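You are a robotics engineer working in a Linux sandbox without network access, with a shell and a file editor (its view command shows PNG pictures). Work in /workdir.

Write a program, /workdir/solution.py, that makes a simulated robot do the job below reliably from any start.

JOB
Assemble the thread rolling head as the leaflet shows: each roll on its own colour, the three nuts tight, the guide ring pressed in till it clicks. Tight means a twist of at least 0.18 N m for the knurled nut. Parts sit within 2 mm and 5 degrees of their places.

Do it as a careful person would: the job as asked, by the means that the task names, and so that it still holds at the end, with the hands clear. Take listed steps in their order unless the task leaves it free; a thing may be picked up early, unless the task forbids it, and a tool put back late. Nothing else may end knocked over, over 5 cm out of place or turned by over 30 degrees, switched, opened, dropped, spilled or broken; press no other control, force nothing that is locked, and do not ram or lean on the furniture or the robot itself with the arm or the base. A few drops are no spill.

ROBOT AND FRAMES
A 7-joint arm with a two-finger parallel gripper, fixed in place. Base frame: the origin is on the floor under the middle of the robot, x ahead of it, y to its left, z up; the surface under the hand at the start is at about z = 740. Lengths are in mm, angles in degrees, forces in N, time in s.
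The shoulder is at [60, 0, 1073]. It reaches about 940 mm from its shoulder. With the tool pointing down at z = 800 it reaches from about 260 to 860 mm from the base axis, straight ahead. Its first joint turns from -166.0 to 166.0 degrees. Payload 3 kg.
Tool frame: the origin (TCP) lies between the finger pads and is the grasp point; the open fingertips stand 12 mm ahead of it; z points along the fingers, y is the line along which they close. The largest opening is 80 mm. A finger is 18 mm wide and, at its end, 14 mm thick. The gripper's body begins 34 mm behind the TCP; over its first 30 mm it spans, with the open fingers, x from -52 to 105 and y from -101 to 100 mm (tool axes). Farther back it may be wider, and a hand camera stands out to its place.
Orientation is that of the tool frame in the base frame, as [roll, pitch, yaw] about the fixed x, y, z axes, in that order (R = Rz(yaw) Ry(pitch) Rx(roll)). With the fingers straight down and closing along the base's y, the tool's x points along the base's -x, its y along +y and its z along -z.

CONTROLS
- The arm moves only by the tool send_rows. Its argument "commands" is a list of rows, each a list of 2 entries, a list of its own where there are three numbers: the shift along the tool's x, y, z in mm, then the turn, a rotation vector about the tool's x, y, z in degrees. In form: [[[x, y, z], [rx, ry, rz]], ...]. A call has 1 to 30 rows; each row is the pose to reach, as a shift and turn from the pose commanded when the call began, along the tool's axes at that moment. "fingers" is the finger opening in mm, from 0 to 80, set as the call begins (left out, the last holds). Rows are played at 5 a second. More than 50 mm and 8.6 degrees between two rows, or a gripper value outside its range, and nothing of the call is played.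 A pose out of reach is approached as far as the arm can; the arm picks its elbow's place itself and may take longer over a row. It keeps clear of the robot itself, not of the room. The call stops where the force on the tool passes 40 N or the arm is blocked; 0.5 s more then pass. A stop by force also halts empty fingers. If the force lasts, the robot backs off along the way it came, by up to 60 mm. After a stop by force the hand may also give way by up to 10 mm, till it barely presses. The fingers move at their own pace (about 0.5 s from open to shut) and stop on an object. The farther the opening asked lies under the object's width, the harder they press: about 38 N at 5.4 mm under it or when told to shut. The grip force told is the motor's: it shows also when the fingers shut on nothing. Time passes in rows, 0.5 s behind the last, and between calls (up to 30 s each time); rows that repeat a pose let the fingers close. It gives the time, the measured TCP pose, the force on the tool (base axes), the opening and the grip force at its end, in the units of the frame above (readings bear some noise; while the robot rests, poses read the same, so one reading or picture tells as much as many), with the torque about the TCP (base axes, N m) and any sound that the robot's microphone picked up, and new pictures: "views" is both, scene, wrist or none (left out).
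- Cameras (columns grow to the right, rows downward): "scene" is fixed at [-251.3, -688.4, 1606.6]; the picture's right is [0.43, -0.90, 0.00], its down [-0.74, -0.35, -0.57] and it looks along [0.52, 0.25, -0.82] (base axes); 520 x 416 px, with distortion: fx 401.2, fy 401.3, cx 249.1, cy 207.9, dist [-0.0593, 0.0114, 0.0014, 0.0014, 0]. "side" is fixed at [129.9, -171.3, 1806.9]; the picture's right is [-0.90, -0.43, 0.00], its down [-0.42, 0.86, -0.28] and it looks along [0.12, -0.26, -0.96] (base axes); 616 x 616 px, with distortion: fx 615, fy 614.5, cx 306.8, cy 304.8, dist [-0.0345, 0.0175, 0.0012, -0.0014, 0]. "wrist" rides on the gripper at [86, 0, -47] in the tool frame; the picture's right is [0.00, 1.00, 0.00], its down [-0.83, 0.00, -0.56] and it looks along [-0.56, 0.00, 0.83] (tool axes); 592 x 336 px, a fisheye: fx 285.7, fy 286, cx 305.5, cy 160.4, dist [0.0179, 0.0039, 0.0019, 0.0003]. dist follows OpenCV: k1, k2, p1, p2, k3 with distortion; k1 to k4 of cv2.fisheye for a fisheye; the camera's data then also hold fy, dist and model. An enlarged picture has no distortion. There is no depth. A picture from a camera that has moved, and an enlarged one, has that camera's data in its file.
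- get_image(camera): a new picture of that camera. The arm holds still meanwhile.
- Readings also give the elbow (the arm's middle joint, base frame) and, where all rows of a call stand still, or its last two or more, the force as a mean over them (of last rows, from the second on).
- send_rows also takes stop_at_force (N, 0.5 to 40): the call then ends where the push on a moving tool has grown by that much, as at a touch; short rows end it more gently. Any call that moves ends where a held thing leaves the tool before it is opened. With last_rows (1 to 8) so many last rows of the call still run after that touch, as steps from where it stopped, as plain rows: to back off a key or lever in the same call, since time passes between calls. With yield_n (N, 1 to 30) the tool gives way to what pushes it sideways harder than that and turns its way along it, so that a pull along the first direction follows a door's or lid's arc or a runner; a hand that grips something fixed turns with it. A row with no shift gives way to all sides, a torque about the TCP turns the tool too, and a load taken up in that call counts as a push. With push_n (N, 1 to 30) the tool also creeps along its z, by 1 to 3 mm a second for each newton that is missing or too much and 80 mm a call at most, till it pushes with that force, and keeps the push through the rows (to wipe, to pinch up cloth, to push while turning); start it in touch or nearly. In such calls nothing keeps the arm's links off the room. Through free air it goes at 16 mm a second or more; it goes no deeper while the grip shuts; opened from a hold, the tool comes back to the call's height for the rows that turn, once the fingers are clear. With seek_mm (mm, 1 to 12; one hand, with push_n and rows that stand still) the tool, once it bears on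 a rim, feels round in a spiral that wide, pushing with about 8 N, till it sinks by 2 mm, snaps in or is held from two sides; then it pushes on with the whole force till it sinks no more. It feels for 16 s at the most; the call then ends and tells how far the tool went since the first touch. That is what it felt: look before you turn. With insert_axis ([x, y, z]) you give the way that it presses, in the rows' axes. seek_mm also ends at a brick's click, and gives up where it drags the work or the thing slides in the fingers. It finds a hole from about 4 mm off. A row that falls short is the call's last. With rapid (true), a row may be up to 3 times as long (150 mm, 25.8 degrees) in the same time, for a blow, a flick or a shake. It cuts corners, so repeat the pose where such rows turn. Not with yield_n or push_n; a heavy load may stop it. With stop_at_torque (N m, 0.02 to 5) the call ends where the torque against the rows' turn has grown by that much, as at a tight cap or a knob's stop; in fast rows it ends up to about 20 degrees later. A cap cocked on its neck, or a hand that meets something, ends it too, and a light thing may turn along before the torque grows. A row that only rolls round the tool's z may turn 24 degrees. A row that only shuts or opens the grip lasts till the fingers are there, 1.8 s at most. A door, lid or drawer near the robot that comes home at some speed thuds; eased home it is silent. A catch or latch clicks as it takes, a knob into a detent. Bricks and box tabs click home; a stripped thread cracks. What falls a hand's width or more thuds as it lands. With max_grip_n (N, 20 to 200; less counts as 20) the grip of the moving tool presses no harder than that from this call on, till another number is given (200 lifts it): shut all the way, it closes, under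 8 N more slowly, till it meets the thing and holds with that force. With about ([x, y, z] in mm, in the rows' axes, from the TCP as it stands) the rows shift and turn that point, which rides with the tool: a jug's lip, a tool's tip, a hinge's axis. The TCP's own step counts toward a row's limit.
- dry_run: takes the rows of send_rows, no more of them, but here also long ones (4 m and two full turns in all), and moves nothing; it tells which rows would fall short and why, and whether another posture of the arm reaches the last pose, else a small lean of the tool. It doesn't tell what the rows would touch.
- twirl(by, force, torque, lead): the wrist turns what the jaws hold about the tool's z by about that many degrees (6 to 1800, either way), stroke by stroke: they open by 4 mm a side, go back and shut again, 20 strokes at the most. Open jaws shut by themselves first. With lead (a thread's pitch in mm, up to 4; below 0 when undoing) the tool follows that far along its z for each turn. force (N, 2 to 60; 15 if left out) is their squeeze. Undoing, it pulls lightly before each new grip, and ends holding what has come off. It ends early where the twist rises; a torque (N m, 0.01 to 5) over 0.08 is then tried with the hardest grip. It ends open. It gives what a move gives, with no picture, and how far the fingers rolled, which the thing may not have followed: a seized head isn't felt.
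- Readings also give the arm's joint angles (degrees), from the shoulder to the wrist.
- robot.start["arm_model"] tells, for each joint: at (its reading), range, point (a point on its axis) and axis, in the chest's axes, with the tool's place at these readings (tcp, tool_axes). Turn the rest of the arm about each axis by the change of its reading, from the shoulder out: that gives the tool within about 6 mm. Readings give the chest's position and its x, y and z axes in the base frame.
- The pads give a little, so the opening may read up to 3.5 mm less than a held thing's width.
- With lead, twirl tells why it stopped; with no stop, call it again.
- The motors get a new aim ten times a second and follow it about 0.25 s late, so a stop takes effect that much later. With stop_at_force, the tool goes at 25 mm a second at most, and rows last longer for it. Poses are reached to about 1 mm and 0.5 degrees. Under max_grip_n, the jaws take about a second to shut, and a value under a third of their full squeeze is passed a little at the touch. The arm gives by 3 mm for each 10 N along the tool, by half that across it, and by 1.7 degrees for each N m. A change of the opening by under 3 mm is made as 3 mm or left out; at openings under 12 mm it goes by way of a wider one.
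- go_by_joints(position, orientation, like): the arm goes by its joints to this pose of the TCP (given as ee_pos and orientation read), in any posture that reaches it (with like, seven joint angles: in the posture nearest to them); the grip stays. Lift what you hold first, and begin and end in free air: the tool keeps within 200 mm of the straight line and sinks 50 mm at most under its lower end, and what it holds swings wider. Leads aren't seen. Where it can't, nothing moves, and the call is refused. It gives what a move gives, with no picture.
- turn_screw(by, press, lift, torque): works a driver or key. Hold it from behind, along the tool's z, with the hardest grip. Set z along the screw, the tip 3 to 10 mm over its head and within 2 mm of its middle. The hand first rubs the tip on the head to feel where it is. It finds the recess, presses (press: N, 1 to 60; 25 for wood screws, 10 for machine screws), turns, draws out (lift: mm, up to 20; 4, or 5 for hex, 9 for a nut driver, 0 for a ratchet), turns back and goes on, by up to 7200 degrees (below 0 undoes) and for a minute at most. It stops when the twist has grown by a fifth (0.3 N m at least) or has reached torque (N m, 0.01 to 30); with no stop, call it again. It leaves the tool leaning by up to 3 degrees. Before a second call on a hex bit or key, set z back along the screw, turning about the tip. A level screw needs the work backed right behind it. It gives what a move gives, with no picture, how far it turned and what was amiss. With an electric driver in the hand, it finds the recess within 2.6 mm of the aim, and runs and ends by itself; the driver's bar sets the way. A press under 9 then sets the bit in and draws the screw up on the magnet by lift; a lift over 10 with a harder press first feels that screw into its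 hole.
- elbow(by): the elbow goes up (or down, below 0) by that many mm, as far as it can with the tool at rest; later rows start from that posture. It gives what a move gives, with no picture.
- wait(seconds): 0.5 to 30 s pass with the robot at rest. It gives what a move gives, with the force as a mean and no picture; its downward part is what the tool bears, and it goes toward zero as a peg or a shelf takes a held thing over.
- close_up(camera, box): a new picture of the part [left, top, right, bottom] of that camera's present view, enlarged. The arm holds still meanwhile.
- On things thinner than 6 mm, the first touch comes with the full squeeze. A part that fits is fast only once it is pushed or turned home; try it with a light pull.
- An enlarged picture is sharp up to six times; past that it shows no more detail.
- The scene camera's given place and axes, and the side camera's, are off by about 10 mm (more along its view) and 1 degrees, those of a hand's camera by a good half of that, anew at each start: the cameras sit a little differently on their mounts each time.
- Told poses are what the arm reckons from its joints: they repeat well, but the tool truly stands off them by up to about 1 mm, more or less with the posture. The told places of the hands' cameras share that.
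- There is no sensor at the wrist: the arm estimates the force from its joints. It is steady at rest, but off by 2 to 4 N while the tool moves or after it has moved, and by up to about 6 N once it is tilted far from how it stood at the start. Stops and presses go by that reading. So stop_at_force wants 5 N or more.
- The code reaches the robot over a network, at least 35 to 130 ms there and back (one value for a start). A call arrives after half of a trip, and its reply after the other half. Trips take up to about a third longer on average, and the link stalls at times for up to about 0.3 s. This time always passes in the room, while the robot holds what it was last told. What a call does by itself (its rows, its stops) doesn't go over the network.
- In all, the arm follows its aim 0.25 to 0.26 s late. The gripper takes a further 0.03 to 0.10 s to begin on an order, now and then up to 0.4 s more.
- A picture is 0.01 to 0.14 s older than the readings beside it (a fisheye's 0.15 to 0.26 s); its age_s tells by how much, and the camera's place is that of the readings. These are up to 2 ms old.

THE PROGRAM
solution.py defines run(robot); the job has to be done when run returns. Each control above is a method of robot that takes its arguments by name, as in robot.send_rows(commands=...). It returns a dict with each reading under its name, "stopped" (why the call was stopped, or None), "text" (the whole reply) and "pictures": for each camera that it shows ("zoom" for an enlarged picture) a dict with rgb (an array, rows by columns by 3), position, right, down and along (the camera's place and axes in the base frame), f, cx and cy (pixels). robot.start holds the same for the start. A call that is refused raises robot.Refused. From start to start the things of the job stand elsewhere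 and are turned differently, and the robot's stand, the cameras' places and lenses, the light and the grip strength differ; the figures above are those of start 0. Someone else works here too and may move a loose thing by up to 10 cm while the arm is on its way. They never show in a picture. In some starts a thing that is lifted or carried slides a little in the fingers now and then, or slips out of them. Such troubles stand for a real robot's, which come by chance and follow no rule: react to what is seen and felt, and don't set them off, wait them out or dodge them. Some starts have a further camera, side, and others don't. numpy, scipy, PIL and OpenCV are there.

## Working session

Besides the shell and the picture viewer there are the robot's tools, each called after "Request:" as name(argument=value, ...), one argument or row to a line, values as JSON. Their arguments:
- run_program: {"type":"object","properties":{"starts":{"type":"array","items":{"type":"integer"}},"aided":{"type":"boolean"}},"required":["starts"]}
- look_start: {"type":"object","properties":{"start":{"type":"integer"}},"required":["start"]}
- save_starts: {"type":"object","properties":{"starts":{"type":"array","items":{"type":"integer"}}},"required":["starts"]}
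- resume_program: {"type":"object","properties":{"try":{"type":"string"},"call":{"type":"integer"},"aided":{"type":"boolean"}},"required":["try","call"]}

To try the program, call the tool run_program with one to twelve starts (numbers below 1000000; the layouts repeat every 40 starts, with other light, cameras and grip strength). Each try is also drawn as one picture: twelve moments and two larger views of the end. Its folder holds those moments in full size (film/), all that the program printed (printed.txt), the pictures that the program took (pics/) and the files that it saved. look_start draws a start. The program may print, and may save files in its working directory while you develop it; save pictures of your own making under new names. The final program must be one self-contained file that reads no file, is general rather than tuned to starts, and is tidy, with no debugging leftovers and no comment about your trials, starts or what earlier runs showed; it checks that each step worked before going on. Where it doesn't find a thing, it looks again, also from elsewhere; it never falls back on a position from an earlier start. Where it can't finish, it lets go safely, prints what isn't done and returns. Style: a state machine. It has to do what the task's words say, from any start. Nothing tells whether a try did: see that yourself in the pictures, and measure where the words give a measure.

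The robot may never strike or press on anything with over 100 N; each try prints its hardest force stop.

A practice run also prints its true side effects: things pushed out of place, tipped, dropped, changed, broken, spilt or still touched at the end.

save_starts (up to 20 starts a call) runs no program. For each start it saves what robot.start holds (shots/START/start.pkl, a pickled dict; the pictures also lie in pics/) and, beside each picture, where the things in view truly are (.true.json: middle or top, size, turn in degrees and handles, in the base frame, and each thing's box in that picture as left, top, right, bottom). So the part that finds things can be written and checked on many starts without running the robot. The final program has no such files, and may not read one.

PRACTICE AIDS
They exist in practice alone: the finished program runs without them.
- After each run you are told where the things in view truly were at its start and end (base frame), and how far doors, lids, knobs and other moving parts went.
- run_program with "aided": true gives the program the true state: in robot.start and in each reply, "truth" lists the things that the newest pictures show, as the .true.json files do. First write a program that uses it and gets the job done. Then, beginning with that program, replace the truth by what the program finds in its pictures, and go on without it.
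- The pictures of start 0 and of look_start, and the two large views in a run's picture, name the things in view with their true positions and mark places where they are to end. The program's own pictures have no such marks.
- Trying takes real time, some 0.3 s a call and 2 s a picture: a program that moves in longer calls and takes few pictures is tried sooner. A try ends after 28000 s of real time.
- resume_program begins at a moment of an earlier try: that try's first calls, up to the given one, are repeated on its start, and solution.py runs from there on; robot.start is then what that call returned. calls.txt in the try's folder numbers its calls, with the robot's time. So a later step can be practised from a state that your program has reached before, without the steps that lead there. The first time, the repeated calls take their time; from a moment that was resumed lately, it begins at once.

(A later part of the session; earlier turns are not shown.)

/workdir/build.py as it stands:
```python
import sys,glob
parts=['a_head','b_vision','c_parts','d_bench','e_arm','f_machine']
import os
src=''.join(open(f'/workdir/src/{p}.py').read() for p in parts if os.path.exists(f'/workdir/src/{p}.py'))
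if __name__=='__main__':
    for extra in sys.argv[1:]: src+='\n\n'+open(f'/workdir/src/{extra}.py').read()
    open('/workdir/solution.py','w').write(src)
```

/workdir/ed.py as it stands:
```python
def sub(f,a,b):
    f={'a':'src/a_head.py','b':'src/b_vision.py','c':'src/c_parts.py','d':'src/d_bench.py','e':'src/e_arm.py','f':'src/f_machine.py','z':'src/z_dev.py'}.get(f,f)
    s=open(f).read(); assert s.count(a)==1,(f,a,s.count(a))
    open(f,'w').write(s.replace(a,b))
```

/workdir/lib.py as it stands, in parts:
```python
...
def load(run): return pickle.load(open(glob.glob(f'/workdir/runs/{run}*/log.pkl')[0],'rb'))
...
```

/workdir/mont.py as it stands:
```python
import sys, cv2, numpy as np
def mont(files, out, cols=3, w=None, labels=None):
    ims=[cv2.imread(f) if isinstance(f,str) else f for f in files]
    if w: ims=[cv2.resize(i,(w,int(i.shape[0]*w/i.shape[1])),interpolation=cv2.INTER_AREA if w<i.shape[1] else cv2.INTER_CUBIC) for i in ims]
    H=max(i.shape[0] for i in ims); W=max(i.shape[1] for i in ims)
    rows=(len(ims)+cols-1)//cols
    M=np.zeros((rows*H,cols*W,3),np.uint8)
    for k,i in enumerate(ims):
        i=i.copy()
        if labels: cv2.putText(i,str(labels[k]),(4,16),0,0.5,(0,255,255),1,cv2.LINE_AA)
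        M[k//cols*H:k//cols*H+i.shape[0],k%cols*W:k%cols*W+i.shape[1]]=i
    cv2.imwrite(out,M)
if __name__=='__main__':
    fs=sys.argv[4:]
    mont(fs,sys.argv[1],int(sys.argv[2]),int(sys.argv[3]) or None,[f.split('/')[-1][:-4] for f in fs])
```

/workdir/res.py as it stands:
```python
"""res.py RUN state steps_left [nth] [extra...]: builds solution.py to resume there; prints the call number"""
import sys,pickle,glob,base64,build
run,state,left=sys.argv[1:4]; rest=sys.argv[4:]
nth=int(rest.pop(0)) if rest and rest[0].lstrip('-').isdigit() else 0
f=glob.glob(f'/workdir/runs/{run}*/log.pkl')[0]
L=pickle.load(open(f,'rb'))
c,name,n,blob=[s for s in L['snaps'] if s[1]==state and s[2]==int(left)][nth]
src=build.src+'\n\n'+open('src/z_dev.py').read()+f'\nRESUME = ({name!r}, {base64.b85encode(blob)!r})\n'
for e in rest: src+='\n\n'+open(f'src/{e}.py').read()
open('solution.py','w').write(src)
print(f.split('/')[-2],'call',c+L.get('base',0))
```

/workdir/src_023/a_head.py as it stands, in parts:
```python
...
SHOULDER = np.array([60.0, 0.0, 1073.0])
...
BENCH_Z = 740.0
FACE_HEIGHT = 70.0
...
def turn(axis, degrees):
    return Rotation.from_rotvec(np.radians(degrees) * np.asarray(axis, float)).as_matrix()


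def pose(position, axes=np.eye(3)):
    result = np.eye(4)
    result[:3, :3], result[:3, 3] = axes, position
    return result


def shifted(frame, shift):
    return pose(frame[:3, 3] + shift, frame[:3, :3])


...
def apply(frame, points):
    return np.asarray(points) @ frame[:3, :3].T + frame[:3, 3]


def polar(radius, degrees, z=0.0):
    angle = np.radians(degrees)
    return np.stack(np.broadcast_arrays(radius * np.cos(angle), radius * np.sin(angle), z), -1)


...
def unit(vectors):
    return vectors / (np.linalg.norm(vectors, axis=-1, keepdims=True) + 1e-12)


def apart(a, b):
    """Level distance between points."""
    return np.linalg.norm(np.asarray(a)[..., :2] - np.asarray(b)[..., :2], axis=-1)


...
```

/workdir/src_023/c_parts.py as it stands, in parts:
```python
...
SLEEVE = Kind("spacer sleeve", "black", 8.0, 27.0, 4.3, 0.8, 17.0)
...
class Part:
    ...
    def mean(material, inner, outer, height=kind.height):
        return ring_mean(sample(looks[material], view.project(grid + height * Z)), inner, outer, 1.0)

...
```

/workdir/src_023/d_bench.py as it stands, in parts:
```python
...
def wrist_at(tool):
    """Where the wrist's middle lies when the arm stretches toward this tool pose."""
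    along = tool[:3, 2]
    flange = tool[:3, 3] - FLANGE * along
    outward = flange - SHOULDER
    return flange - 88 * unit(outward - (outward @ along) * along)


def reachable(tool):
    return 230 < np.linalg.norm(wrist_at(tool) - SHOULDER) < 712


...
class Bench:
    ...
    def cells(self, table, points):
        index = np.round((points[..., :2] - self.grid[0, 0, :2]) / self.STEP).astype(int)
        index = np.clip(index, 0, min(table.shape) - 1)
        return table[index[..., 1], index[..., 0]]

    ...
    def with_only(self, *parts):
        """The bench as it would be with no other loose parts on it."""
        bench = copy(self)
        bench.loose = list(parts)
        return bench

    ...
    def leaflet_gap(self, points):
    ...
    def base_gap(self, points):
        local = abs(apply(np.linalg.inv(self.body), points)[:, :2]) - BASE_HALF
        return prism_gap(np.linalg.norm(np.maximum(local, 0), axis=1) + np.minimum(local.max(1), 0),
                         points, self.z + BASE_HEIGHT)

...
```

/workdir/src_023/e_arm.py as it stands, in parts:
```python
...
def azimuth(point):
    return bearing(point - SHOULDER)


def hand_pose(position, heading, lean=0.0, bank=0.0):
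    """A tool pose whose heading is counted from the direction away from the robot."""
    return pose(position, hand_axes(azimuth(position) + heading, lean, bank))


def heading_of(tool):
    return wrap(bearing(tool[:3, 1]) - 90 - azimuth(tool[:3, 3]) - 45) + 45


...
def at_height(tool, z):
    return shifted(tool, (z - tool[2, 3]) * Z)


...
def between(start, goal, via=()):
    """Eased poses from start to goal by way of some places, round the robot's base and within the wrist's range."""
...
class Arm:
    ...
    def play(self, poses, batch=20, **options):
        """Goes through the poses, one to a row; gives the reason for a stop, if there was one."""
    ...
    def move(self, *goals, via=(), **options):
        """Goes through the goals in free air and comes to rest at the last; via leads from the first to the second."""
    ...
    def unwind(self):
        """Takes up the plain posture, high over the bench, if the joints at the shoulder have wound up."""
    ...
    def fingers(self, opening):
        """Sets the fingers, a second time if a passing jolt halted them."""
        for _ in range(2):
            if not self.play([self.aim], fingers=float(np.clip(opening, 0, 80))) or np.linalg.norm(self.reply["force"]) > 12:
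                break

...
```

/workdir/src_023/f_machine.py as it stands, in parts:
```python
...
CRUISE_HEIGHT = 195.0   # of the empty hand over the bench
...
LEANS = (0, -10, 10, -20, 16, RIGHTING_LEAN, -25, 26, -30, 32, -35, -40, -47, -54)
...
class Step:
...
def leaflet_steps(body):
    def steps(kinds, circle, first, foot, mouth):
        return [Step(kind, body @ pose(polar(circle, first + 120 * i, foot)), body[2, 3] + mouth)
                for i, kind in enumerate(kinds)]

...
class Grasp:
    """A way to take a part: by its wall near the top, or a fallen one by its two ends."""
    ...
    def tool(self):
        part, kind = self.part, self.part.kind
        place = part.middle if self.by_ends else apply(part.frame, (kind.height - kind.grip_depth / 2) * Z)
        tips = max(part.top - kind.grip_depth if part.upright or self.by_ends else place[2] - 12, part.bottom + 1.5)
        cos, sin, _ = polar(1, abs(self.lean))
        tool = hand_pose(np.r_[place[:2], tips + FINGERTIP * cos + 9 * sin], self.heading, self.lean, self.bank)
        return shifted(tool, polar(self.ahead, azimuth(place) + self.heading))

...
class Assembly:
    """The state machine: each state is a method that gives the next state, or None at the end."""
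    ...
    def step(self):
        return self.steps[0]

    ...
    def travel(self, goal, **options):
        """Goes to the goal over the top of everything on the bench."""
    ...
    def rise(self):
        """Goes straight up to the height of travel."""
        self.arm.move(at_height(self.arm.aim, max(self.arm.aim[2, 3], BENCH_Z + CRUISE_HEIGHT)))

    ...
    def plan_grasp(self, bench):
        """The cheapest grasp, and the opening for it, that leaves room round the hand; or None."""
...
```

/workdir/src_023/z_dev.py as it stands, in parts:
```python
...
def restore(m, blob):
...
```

```bash
cd /workdir && grep -B4 -A8 "do not hold" runs/023_start94/dev.txt | cut -c1-130; python3 - <<'EOF'
from lib import *
import collections
def wrist_bend(tool):
    w=wrist_at(tool)-SHOULDER; d=np.linalg.norm(w)
    beta=np.degrees(np.arccos(np.clip((393**2+d*d-327**2)/(2*393*d),-1,1)))
    e=np.degrees(np.arcsin(w[2]/d)); out=unit(w*[1,1,0])
    return 102+beta-e+np.degrees(np.arctan2(tool[:3,2]@out,-tool[2,2]))
rows=[]; W=collections.defaultdict(list)
for f in sorted(glob.glob('runs/02[0-3]*/log.pkl')):
    L=pickle.load(open(f,'rb')); prev=None
    for st,name,kw,r in L['calls']:
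        if 'ee_pos' in r and name=='send_rows':
            T=pose(r['ee_pos'],Rotation.from_euler('xyz',r['orientation'],degrees=True).as_matrix()); j=r['joint angles']
            rows.append((wrist_bend(T),180-j[5],abs(j[0]-azimuth(T[:3,3])),np.linalg.norm(wrist_at(T)-SHOULDER),j[3],'out of reach' in r['text']))
            if st=='insert' and kw.get('fingers')==51 : W[bool(r['stopped'])].append(r['grip_width'])
R=np.array(rows)
for lo in range(150,225,5):
    s=R[(R[:,0]>=lo)&(R[:,0]<lo+5)]
    if len(s): print(lo,len(s),'j6',s[:,1].mean().round(1),'wind',np.percentile(s[:,2],[50,90,100]).round(),'d',s[:,3].min().round(),'oor',int(s[:,5].sum()))
for lo in range(180,330,15):
    s=R[(R[:,3]>=lo)&(R[:,3]<lo+15)]
    if len(s): print('d',lo,len(s),'j4',s[:,4].mean().round(1),'wind',np.percentile(s[:,2],[50,90,100]).round(),'oor',int(s[:,5].sum()))
print({k:collections.Counter(v) for k,v in W.items()})
EOF
```

```text
  left -0.2 [-0.6, 0.3, 4.4] short 0
  check 0.79 [ 0. -0. -0.]
choose c96 t175 bronze bush
  near 0.76 [ 1.2 -1.1] 20 0 0 0
grip: the fingers do not hold the bronze bush
recover c101 t184 bronze bush
search c103 t187 bronze bush
  locate (0.79, [443.0, 254.0, 752.0], 0)
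choose c113 t209 bronze bush
  near 0.77 [0.1 0. ] 20 0 0 0
  convey 330 252
  inhand 0.66 [-0.39 -0.04  0.  ] [0. 0. 0.] w 21.2
  inhand 0.68 [ 0.22 -0.08 -0.28] [-0.   0.1  0. ] w 21.2
150 908 j6 150.7 wind [ 19.  44. 124.] d 245.0 oor 0
155 298 j6 154.5 wind [ 20.  46. 119.] d 234.0 oor 0
160 177 j6 160.2 wind [ 19.  43. 124.] d 231.0 oor 0
165 159 j6 165.1 wind [ 15.  50. 128.] d 249.0 oor 0
170 100 j6 168.9 wind [17. 41. 55.] d 236.0 oor 0
175 41 j6 173.9 wind [14. 44. 58.] d 244.0 oor 0
180 18 j6 178.1 wind [ 13.  74. 162.] d 237.0 oor 2
185 26 j6 186.4 wind [152. 158. 162.] d 236.0 oor 15
190 10 j6 192.2 wind [ 21.  54. 122.] d 292.0 oor 0
195 9 j6 193.1 wind [ 29. 134. 142.] d 247.0 oor 0
200 14 j6 195.8 wind [ 27. 144. 155.] d 255.0 oor 0
205 8 j6 198.1 wind [ 82. 152. 152.] d 267.0 oor 0
210 7 j6 212.7 wind [160. 162. 162.] d 279.0 oor 2
d 225 50 j4 168.8 wind [ 21. 155. 162.] oor 10
d 240 118 j4 166.6 wind [ 29.  64. 153.] oor 7
d 255 70 j4 163.8 wind [ 27.  93. 155.] oor 0
d 270 372 j4 160.8 wind [129. 129. 162.] oor 281
d 285 77 j4 159.0 wind [ 23.  52. 160.] oor 1
d 300 83 j4 156.2 wind [ 26.  53. 132.] oor 0
d 315 82 j4 153.1 wind [ 26.  53. 138.] oor 0
{False: Counter({50.8: 10, 51.3: 7, 50.6: 5, 50.5: 4, 51.5: 3, 51.4: 3, 51.0: 3, 50.9: 2, 50.7: 2, 50.1: 1, 51.1: 1, 50.4: 1, 50.3: 1, 50.2: 1, 51.2: 1}), True: Counter({50.3: 1, 50.6: 1})}
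```

```bash
cd /workdir && python3 - <<'EOF'
from lib import *
for f in sorted(glob.glob('runs/02[0-3]*/log.pkl')):
    L=pickle.load(open(f,'rb')); C=L['calls']
    o=[i for i,(st,name,kw,r) in enumerate(C) if 'out of reach' in r['text']]
    if o:
        print(f,len(o),o[:6])
        if len(o)>20:
            for i in range(o[0]-4,o[0]+5):
                st,name,kw,r=C[i]; print(' ',i+1,st,name,len(kw.get('commands',[])),r.get('ee_pos'),r.get('orientation'),r.get('joint angles'),[l[48:170] for l in r['text'].split('\n') if 'reach' in l])
EOF
```

```text
runs/021_start85/log.pkl 280 [287, 288, 289, 290, 291, 292]
  284 search close_up 0 None None None []
  285 search send_rows 20 [355.7, 194.2, 935.0] [179.9, 0.2, -147.1] [160.8, 34.5, -121.2, 160.6, 41.6, 47.0, -29.6] []
  286 search send_rows 2 [355.6, 194.5, 923.9] [179.9, 0.2, -146.6] [158.5, 33.5, -118.0, 160.8, 43.5, 45.3, -31.1] []
  287 search close_up 0 None None None []
  288 search send_rows 5 [355.6, 194.4, 941.0] [179.9, 0.2, -146.6] [162.4, 34.5, -123.4, 160.5, 40.0, 47.6, -29.0] ["row 2 (row 2: the arm would meet the robot's body; short by 32.0 mm and 0.0 degrees)"]
  289 search send_rows 4 [355.6, 194.4, 942.0] [179.9, 0.2, -146.6] [162.5, 34.7, -123.5, 160.5, 40.0, 47.8, -29.0] ["row 1 (row 1: the arm would meet the robot's body; short by 19.0 mm and 0.0 degrees)"]
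  290 search send_rows 4 [355.6, 194.4, 942.0] [179.9, 0.2, -146.6] [162.5, 34.7, -123.5, 160.5, 40.0, 47.8, -29.0] ["row 1 (row 1: the arm would meet the robot's body; short by 20.0 mm and 0.0 degrees)"]
  291 search send_rows 4 [355.6, 194.4, 942.0] [179.9, 0.2, -146.6] [162.5, 34.7, -123.5, 160.5, 40.0, 47.8, -29.0] ["row 1 (row 1: the arm would meet the robot's body; short by 20.0 mm and 0.0 degrees)"]
  292 search send_rows 4 [355.6, 194.4, 942.0] [179.9, 0.2, -146.6] [162.5, 34.7, -123.5, 160.5, 40.0, 47.8, -29.0] ["row 1 (row 1: the arm would meet the robot's body; short by 20.0 mm and 0.0 degrees)"]
runs/023_start92/log.pkl 19 [151, 210, 213, 214, 215, 216]
```

```bash
cd /workdir && python3 - <<'EOF'
from lib import *
L=load('021_start85'); C=L['calls']
for i in range(274,286):
    st,name,kw,r=C[i]
    if 'ee_pos' in r: print(' ',i+1,st,name,len(kw.get('commands',[])),r.get('ee_pos'),r.get('orientation'),r.get('joint angles'),r.get('elbow'))
# how often is the arm wound up, how often go_by_joints
import collections
for f in sorted(glob.glob('runs/02[0-3]*/log.pkl')):
    C=pickle.load(open(f,'rb'))['calls']
    w=[(i+1,st,round(abs(r['joint angles'][0]-azimuth(np.array(r['ee_pos'])))),round(r['elbow'][2]) if 'elbow' in r else None) for i,(st,name,kw,r) in enumerate(C) if 'joint angles' in r]
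    big=[x for x in w if x[2]>80]
    print(f.split('/')[1],'gbj',sum(n=='go_by_joints' for _,n,_,_ in C),'wound',len(big),big[:3],'min elbow z',min(x[3] for x in w if x[3]))
EOF
```

```text
  275 search send_rows 20 [657.1, 163.6, 935.2] [-179.9, 0.1, 158.6] [72.2, 42.7, -65.5, 108.1, 45.2, 60.2, 8.9] [205.0, 205.1, 1282.1]
  276 search send_rows 12 [645.7, 199.2, 924.6] [179.6, -0.2, 117.6] [78.2, 49.0, -69.9, 107.9, 52.9, 63.1, 49.4] [187.8, 236.1, 1259.0]
  278 search send_rows 19 [609.5, 174.1, 924.2] [179.9, 0.2, -162.5] [77.5, 33.2, -63.6, 118.9, 38.7, 51.7, -25.6] [176.1, 183.1, 1316.9]
  280 search send_rows 18 [679.9, 123.7, 924.5] [-179.9, 0.1, -87.7] [53.5, 33.6, -47.2, 106.8, 30.7, 53.0, -100.3] [240.0, 142.0, 1305.0]
  282 search send_rows 20 [653.4, 220.7, 935.0] [-179.7, 0.1, 163.6] [74.8, 44.3, -64.1, 104.6, 45.3, 61.5, 9.6] [195.9, 217.9, 1274.2]
  283 search send_rows 12 [638.5, 256.0, 923.7] [-179.8, 0.3, 122.9] [80.4, 49.6, -67.7, 104.4, 51.3, 63.8, 50.8] [179.1, 244.2, 1254.0]
  285 search send_rows 20 [355.7, 194.2, 935.0] [179.9, 0.2, -147.1] [160.8, 34.5, -121.2, 160.6, 41.6, 47.0, -29.6] [-51.9, 113.9, 1358.0]
  286 search send_rows 2 [355.6, 194.5, 923.9] [179.9, 0.2, -146.6] [158.5, 33.5, -118.0, 160.8, 43.5, 45.3, -31.1] [-46.0, 120.0, 1358.0]
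020_start49 gbj 0 wound 0 [] min elbow z 1123
021_start80 gbj 20 wound 55 [(8, 'calibrate', 100, 1376), (9, 'calibrate', 96, 1389), (10, 'calibrate', 89, 1389)] min elbow z 1074
021_start81 gbj 9 wound 36 [(372, 'search', 91, 1356), (373, 'search', 90, 1386), (479, 'search', 88, 1382)] min elbow z 1102
021_start82 gbj 8 wound 20 [(360, 'search', 81, 1374), (361, 'search', 82, 1351), (536, 'search', 94, 1378)] min elbow z 1085
021_start83 gbj 11 wound 13 [(223, 'search', 81, 1340), (224, 'search', 88, 1386), (225, 'search', 89, 1385)] min elbow z 1156
021_start85 gbj 0 wound 285 [(285, 'search', 128, 1358), (286, 'search', 125, 1358), (288, 'search', 129, 1359)] min elbow z 1144
021_start87 gbj 7 wound 1 [(271, 'search', 93, 1371)] min elbow z 1159
022_start83 gbj 1 wound 2 [(34, 'search', 100, 1376), (35, 'search', 87, 1376)] min elbow z 1064
023_start84 gbj 0 wound 0 [] min elbow z 1033
023_start86 gbj 1 wound 6 [(169, 'carry', 84, 1305), (170, 'carry', 85, 1303), (172, 'align', 81, 1297)] min elbow z 1071
023_start88 gbj 0 wound 0 [] min elbow z 1079
023_start90 gbj 4 wound 4 [(73, 'search', 82, 1389), (86, 'approach', 89, 1381), (267, 'approach', 102, 1362)] min elbow z 1064
023_start91 gbj 0 wound 0 [] min elbow z 1164
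023_start92 gbj 3 wound 31 [(149, 'approach', 135, 1343), (151, 'grip', 139, 1315), (152, 'grip', 160, 1310)] min elbow z 1109
023_start93 gbj 2 wound 11 [(337, 'approach', 98, 1260), (339, 'grip', 103, 1246), (340, 'grip', 106, 1232)] min elbow z 1135
023_start94 gbj 0 wound 0 [] min elbow z 1060
023_start95 gbj 0 wound 0 [] min elbow z 1125
023_start96 gbj 0 wound 0 [] min elbow z 1070
023_start97 gbj 0 wound 0 [] min elbow z 1154
023_start98 gbj 0 wound 0 [] min elbow z 1093
```

```bash
cd /workdir && python3 - <<'EOF'
from ed import sub
sub('a','''FLANGE = 207.0          # behind it
''','''FLANGE = 207.0          # behind it
UPPER_ARM, FOREARM = 327.0, 393.0
''')
sub('d','''def reachable(tool):
    return 230 < np.linalg.norm(wrist_at(tool) - SHOULDER) < 712
''','''def reachable(tool):
    """Whether the elbow and the wrist keep off their stops at this tool pose."""
    wrist = wrist_at(tool) - SHOULDER
    span = np.linalg.norm(wrist)
    if not 230 < span < 712:
        return False
    forearm_dip = np.arccos((span ** 2 + FOREARM ** 2 - UPPER_ARM ** 2) / (2 * span * FOREARM)) - np.arcsin(wrist[2] / span)
    lean = np.arctan2(tool[:3, 2] @ unit(wrist * [1, 1, 0]), -tool[2, 2])
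    return np.degrees(forearm_dip + lean) < 98
''')
sub('d','np.maximum(abs(apart(places, SHOULDER) - 555) - 150, 0)','np.maximum(abs(apart(places, SHOULDER) - 590) - 115, 0)')
sub('e','''        self.clicked = False    # whether a click was heard since this was last cleared
''','''        self.clicked = False    # whether a click was heard since this was last cleared
        self.cramped = False    # whether it fell short of a pose since it last took up the plain posture
''')
sub('e','''        return reply.get("stopped") or ("out of reach" if "out of reach" in reply.get("text", "") else None)
''','''        fell_short = "out of reach" in reply.get("text", "")
        self.cramped |= fell_short
        return reply.get("stopped") or ("out of reach" if fell_short else None)
''')
sub('e','''        """Takes up the plain posture, high over the bench, if the joints at the shoulder have wound up."""
        around = azimuth(self.tool[:3, 3])
        if abs(self.reply["joint angles"][0] - around) < 65:
            return
        plain = hand_pose(SHOULDER * [1, 1, 0] + polar(543, around, 1060), 0)
        self.move(at_height(self.aim, max(self.aim[2, 3], 1020)))
        self.play(between(self.aim, plain))
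''','''        """Takes up the plain posture, high over the bench, if the arm is cramped or its shoulder has wound up."""
        around = azimuth(self.tool[:3, 3])
        if not self.cramped and abs(self.reply["joint angles"][0] - around) < 55:
            return
        raised = at_height(self.aim, max(self.aim[2, 3], 1020))
        plain = hand_pose(SHOULDER * [1, 1, 0] + polar(543, around, 1060), 0)
        for goal in (raised, hand_pose(raised[:3, 3], heading_of(raised)), plain):
            with suppress(OutOfReach):
                self.move(goal)
        self.cramped = False
''')
sub('f','''        """Goes straight up to the height of travel."""
        self.arm.move(at_height(self.arm.aim, max(self.arm.aim[2, 3], BENCH_Z + CRUISE_HEIGHT)))
''','''        """Goes straight up to the height of travel, or as far as the arm can."""
        with suppress(OutOfReach):
            self.arm.move(at_height(self.arm.aim, max(self.arm.aim[2, 3], BENCH_Z + CRUISE_HEIGHT)))
''')
sub('f','''            self.rise()
            return self.carry if''','''            self.rise()
            self.arm.unwind()
            return self.carry if''')
sub('f','''            self.arm.move(at_height(self.arm.aim, self.body[2, 3] + 100), fingers=60)
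            return self.check''','''            self.travel(self.over_seat(100, heading_of(self.arm.aim)), fingers=60)
            return self.check''')
sub('f','''    def over_mouth(self, gap):''','''    def over_seat(self, height, heading):
        """The upright hand over the part's place, at this height over the body's face."""
        return hand_pose(np.r_[self.step.seat[:2, 3], self.body[2, 3] + height], heading)

    def over_mouth(self, gap):''')
sub('f','''            over = np.r_[step.seat[:2, 3], self.body[2, 3] + 115]
            arm.move(hand_pose(over, 110 if heading_of(arm.aim) < 50 else -10), fingers=80)''',
'''            arm.move(self.over_seat(115, 110 if heading_of(arm.aim) < 50 else -10), fingers=80)''')
sub('f','for squeeze in (5, 7, 8.5, 10, 11.5, 13):','for squeeze in np.arange(6, 24, 1.5):')
sub('f','if stopped or arm.clicked or arm.reply["force"][2] > 33:','if stopped or arm.clicked or np.linalg.norm(arm.reply["force"]) > 36:')
sub('f','arm.fingers(kind.width + 6)','arm.fingers(kind.width + 4)')
EOF
python3 - <<'EOF'
from lib import *
for r in range(260,880,40):
    print(r,[l for l in LEANS if reachable(Grasp(Part(SLEEVE,pose([60+r,0,740])),0,l).tool) and reachable(shifted(Grasp(Part(SLEEVE,pose([60+r,0,740])),0,l).tool,170*Z))])
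EOF
python3 res.py 023_start88 press 1 0
```

```text
260 [-20, -25, -30, -35, -40, -47, -54]
300 [-10, -20, -25, -30, -35, -40, -47, -54]
340 [0, -10, -20, -25, -30, -35, -40, -47, -54]
380 [0, -10, 10, -20, -25, -30, -35, -40, -47, -54]
420 [0, -10, 10, -20, 16, -25, -30, -35, -40, -47, -54]
460 [0, -10, 10, -20, 16, -25, -30, -35, -40, -47, -54]
500 [0, -10, 10, -20, 16, 22, -25, -30, -35, -40, -47, -54]
540 [0, -10, 10, -20, 16, 22, -25, 26, -30, -35, -40, -47, -54]
580 [0, -10, 10, -20, 16, 22, -25, 26, -30, -35, -40, -47, -54]
620 [0, -10, 10, -20, 16, 22, -25, 26, -30, 32, -35, -40]
660 [0, -10, 10, -20, 16, 22, -25, 26, -30, 32]
700 [0, -10, 10, -20, 16, 22, 26, 32]
740 [0, -10, 10, 16, 22, 26, 32]
780 [0, 10, 16, 22, 26, 32]
820 [10, 16, 22, 26, 32]
860 [26, 32]
023_start88 call 433
```

```bash
cd /workdir && cat > t_plans.py <<'EOF'
"""replans every logged approach; prints those that are not plain"""
from lib import *
for run in sys.argv[1:]:
  for f in sorted(glob.glob(f'runs/{run}*/log.pkl')):
    L=pickle.load(open(f,'rb')); out=[]; prev=None
    for c,name,n,blob in L['snaps']:
        if name=='approach' and prev=='choose':
            m=Assembly(Fake); restore(m,blob)
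            p=m.plan_grasp(m.bench)
            if p is None or p[0].lean or p[0].bank or not m.part.upright:
                q=m.plan_grasp(m.bench.with_only())
                out.append((c,m.part.kind.name.split()[-1],round(apart(m.part.middle,SHOULDER)),round(apart(m.part.middle,m.body[:3,3])),round(m.part.tilt),p and (round(p[0].heading),p[0].lean,p[0].bank),q and (round(q[0].heading),q[0].lean,q[0].bank)))
        prev=name
    print(f.split('/')[1],*out,sep='\n   ')
EOF
timeout 570 python3 t_plans.py 023
```

```text
023_start84
   (174, 'plate', 874, 340, 0, (170, -35, 0), (170, -35, 0))
023_start86
   (60, 'bush', 318, 167, 0, (20, -10, 0), (20, -10, 0))
   (106, 'roll', 291, 201, 0, (20, -10, 0), (20, -10, 0))
   (141, 'roll', 253, 236, 0, (20, -20, 0), (20, -20, 0))
   (367, 'nut', 847, 403, 0, (50, 26, -6), (50, 26, -6))
023_start88
   (20, 'spindle', 724, 109, 0, (60, -10, 0), (60, -10, 0))
   (180, 'plate', 817, 192, 0, (20, 10, 0), (20, 10, 0))
023_start90
   (244, 'sleeve', 819, 374, 0, (20, 10, 0), (20, 10, 0))
023_start91
   (60, 'bush', 636, 136, 0, (-90, 10, 0), (-90, 10, 0))
023_start92
   (62, 'bush', 646, 124, 0, (50, -25, 0), (50, -25, 0))
   (148, 'sleeve', 414, 112, 0, (20, 16, 0), (20, 16, 0))
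   (204, 'sleeve', 414, 112, 0, (20, 16, 0), (20, 16, 0))
023_start93
   (54, 'spindle', 796, 373, 0, (20, 10, 0), (20, 10, 0))
   (77, 'spindle', 467, 108, 90, (8, 16, 0), (8, 16, 0))
   (140, 'spindle', 454, 204, 90, (-50, 22, 0), (130, 22, 0))
   (317, 'sleeve', 418, 149, 90, (-43, 22, 0), (-43, 22, 0))
   (335, 'sleeve', 439, 207, 90, (90, 22, 0), (90, 22, 0))
   (546, 'nut', 571, 403, 54, (122, 22, 0), (122, 22, 0))
023_start94
   (34, 'spindle', 857, 317, 0, (0, 22, 0), (0, 22, 0))
023_start95
   (136, 'sleeve', 432, 125, 0, (40, 16, 0), (40, 16, 0))
023_start96
   (60, 'bush', 524, 114, 0, (10, 10, 6), (20, 26, 0))
   (159, 'sleeve', 604, 120, 0, (60, 16, 0), (80, 22, 0))
   (197, 'sleeve', 799, 417, 0, (20, 10, 0), (20, 10, 0))
   (376, 'nut', 841, 411, 0, (20, 22, 0), (20, 22, 0))
023_start97
   (123, 'roll', 286, 228, 0, (20, -10, 0), (20, -10, 0))
   (145, 'sleeve', 278, 199, 0, (20, -20, 0), (20, -20, 0))
   (167, 'sleeve', 285, 208, 0, (20, -10, 0), (20, -10, 0))
023_start98
   (47, 'spindle', 847, 284, 0, (10, 22, 0), (20, 22, 0))
   (118, 'roll', 795, 223, 0, (0, 10, 0), (0, 10, 0))
```

Request:
resume_program(
  try="023_start88",
  call=433,
)

```text
start 88: the program ran to its end; ended at 818 s after 15 calls; force stops 0; side effects: none; picture: runs/024_start88/film.png
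truly, at the start (base frame, mm): roll spindle middle [567.0, 493.0, 763.0], turned 158.0 degrees; bronze bush middle [421.0, 437.0, 753.0], turned -112.0 degrees; red thread roll middle [359.0, 561.0, 753.0], turned 42.0 degrees; spacer sleeve middle [502.0, 486.0, 753.0], turned 140.0 degrees; roll spindle middle [614.0, 470.0, 763.0], turned -119.0 degrees; bronze bush middle [341.0, 366.0, 753.0], turned 33.0 degrees; yellow thread roll middle [490.0, 308.0, 753.0], turned 49.0 degrees; spacer sleeve middle [823.0, 182.0, 753.0], turned 69.0 degrees; roll spindle middle [265.0, 597.0, 763.0], turned -13.0 degrees; bronze bush middle [425.0, 286.0, 753.0], turned 122.0 degrees; blue thread roll middle [635.0, 190.0, 753.0], turned -49.0 degrees; spacer sleeve middle [815.0, -44.0, 753.0], turned 31.0 degrees; head plate middle [823.0, 306.0, 748.0], turned -132.0 degrees; knurled nut middle [756.0, 62.0, 748.0], turned -152.0 degrees; knurled nut middle [555.0, 253.0, 748.0], turned -172.0 degrees; knurled nut middle [699.0, 249.0, 748.0], turned -86.0 degrees
truly, at the end (base frame, mm): roll spindle middle [661.0, 352.0, 819.0], turned -127.0 degrees; bronze bush middle [661.0, 352.0, 823.0], turned -137.0 degrees; red thread roll middle [606.0, 337.0, 823.0], turned 43.0 degrees; spacer sleeve middle [643.0, 310.0, 823.0], turned 154.0 degrees; roll spindle middle [606.0, 337.0, 819.0], turned -146.0 degrees; bronze bush middle [621.0, 392.0, 823.0], turned 3.0 degrees; yellow thread roll middle [620.0, 392.0, 823.0], turned 84.0 degrees; spacer sleeve middle [666.0, 398.0, 823.0], turned 79.0 degrees; roll spindle middle [621.0, 392.0, 820.0], turned -48.0 degrees; bronze bush middle [606.0, 337.0, 823.0], turned 173.0 degrees; blue thread roll middle [662.0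, 352.0, 823.0], turned -49.0 degrees; spacer sleeve middle [579.0, 374.0, 823.0], turned 1.0 degrees; head plate middle [632.0, 352.0, 845.0], turned -165.0 degrees; knurled nut middle [579.0, 374.0, 852.0], turned -169.0 degrees; knurled nut middle [643.0, 310.0, 852.0], turned 156.0 degrees; knurled nut middle [666.0, 397.0, 852.0], turned 177.0 degrees
END steps left 0
```

```bash
cd /workdir && cat > t_mc.py <<'EOF'
from lib import *
rng=np.random.default_rng(int(sys.argv[1]))
files=sorted(glob.glob('runs/02[03]*/log.pkl')+glob.glob('runs/021*/log.pkl'))
M=[];emp=[]
for f in files:
    L=pickle.load(open(f,'rb')); s=[s for s in L['snaps'] if s[1]=='choose'][0]; m=Assembly(Fake); restore(m,s[3]); M.append(m); del L
    for p in m.bench.loose:
        c=(p.middle*[1,1,0]+[0,0,m.bench.z+1])[None]
        emp.append((m.bench.base_gap(c)[0]-p.kind.extent,m.bench.leaflet_gap(c)[0]/np.sin(np.radians(51))-p.kind.extent,apart(p.middle,SHOULDER),*apply(np.linalg.inv(m.body),p.middle)[:2]))
E=np.array(emp)
if sys.argv[1]=='0':
    print('base gap',np.sort(E[:,0])[:12].round(),'leaf',np.sort(E[:,1])[:12].round(),'r',np.sort(E[:,2])[[0,1,2,3,-4,-3,-2,-1]].round(),E[:,3:].min(0),E[:,3:].max(0))
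t0=time.time(); n=0; bad=[]
while time.time()-t0<500:
    m=M[rng.integers(len(M))]; steps=leaflet_steps(m.body); k=rng.integers(17); kind=steps[k].kind
    c=apply(m.body,[rng.uniform(-230,200),rng.uniform(-460,460),-FACE_HEIGHT]); c1=(c+Z)[None]
    bg=m.bench.base_gap(c1)[0]-kind.extent; lg=m.bench.leaflet_gap(c1)[0]/np.sin(np.radians(51))-kind.extent; r=apart(c,SHOULDER)
    if bg<12 or lg<12 or not 245<r<885 or m.bench.cells(m.bench.clutter_gap,c)<kind.extent+12: continue
    b=m.bench.with_only(); b.fitted=[Part(s.kind,s.seat) for s in steps[:k]]
    m.part=Part(kind,pose(c,turn(Z,rng.uniform(0,120)))); n+=1
    if m.plan_grasp(b) is None: bad.append((kind.name.split()[-1],round(bg),round(lg),round(r),round(apart(c,m.body[:3,3]))))
print(n,len(bad)); print(sorted(bad))
EOF
(python3 t_mc.py 0 > v/mc0.txt &  python3 t_mc.py 1 > v/mc1.txt; wait); cat v/mc0.txt v/mc1.txt
```

```text
base gap [-3. -0.  1.  5.  5. 10. 13. 16. 17. 17. 19. 19.] leaf [34. 36. 40. 45. 45. 47. 49. 52. 53. 57. 57. 58.] r [253. 278. 285. 286. 847. 857. 872. 874.] [-227.58 -459.25] [208.25 457.95]
1842 2
[('nut', 176, 52, 875, 302), ('sleeve', 13, 127, 767, 105)]
2109 1
[('bush', 99, 20, 878, 208)]
```

```bash
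cd /workdir; sed -i 's/^DROP_P = .*/DROP_P = 0.5/' src/x_drop.py; python3 build.py z_dev x_drop && python3 -c "import ast;ast.parse(open('solution.py').read())"
```

```text
(no output)
```

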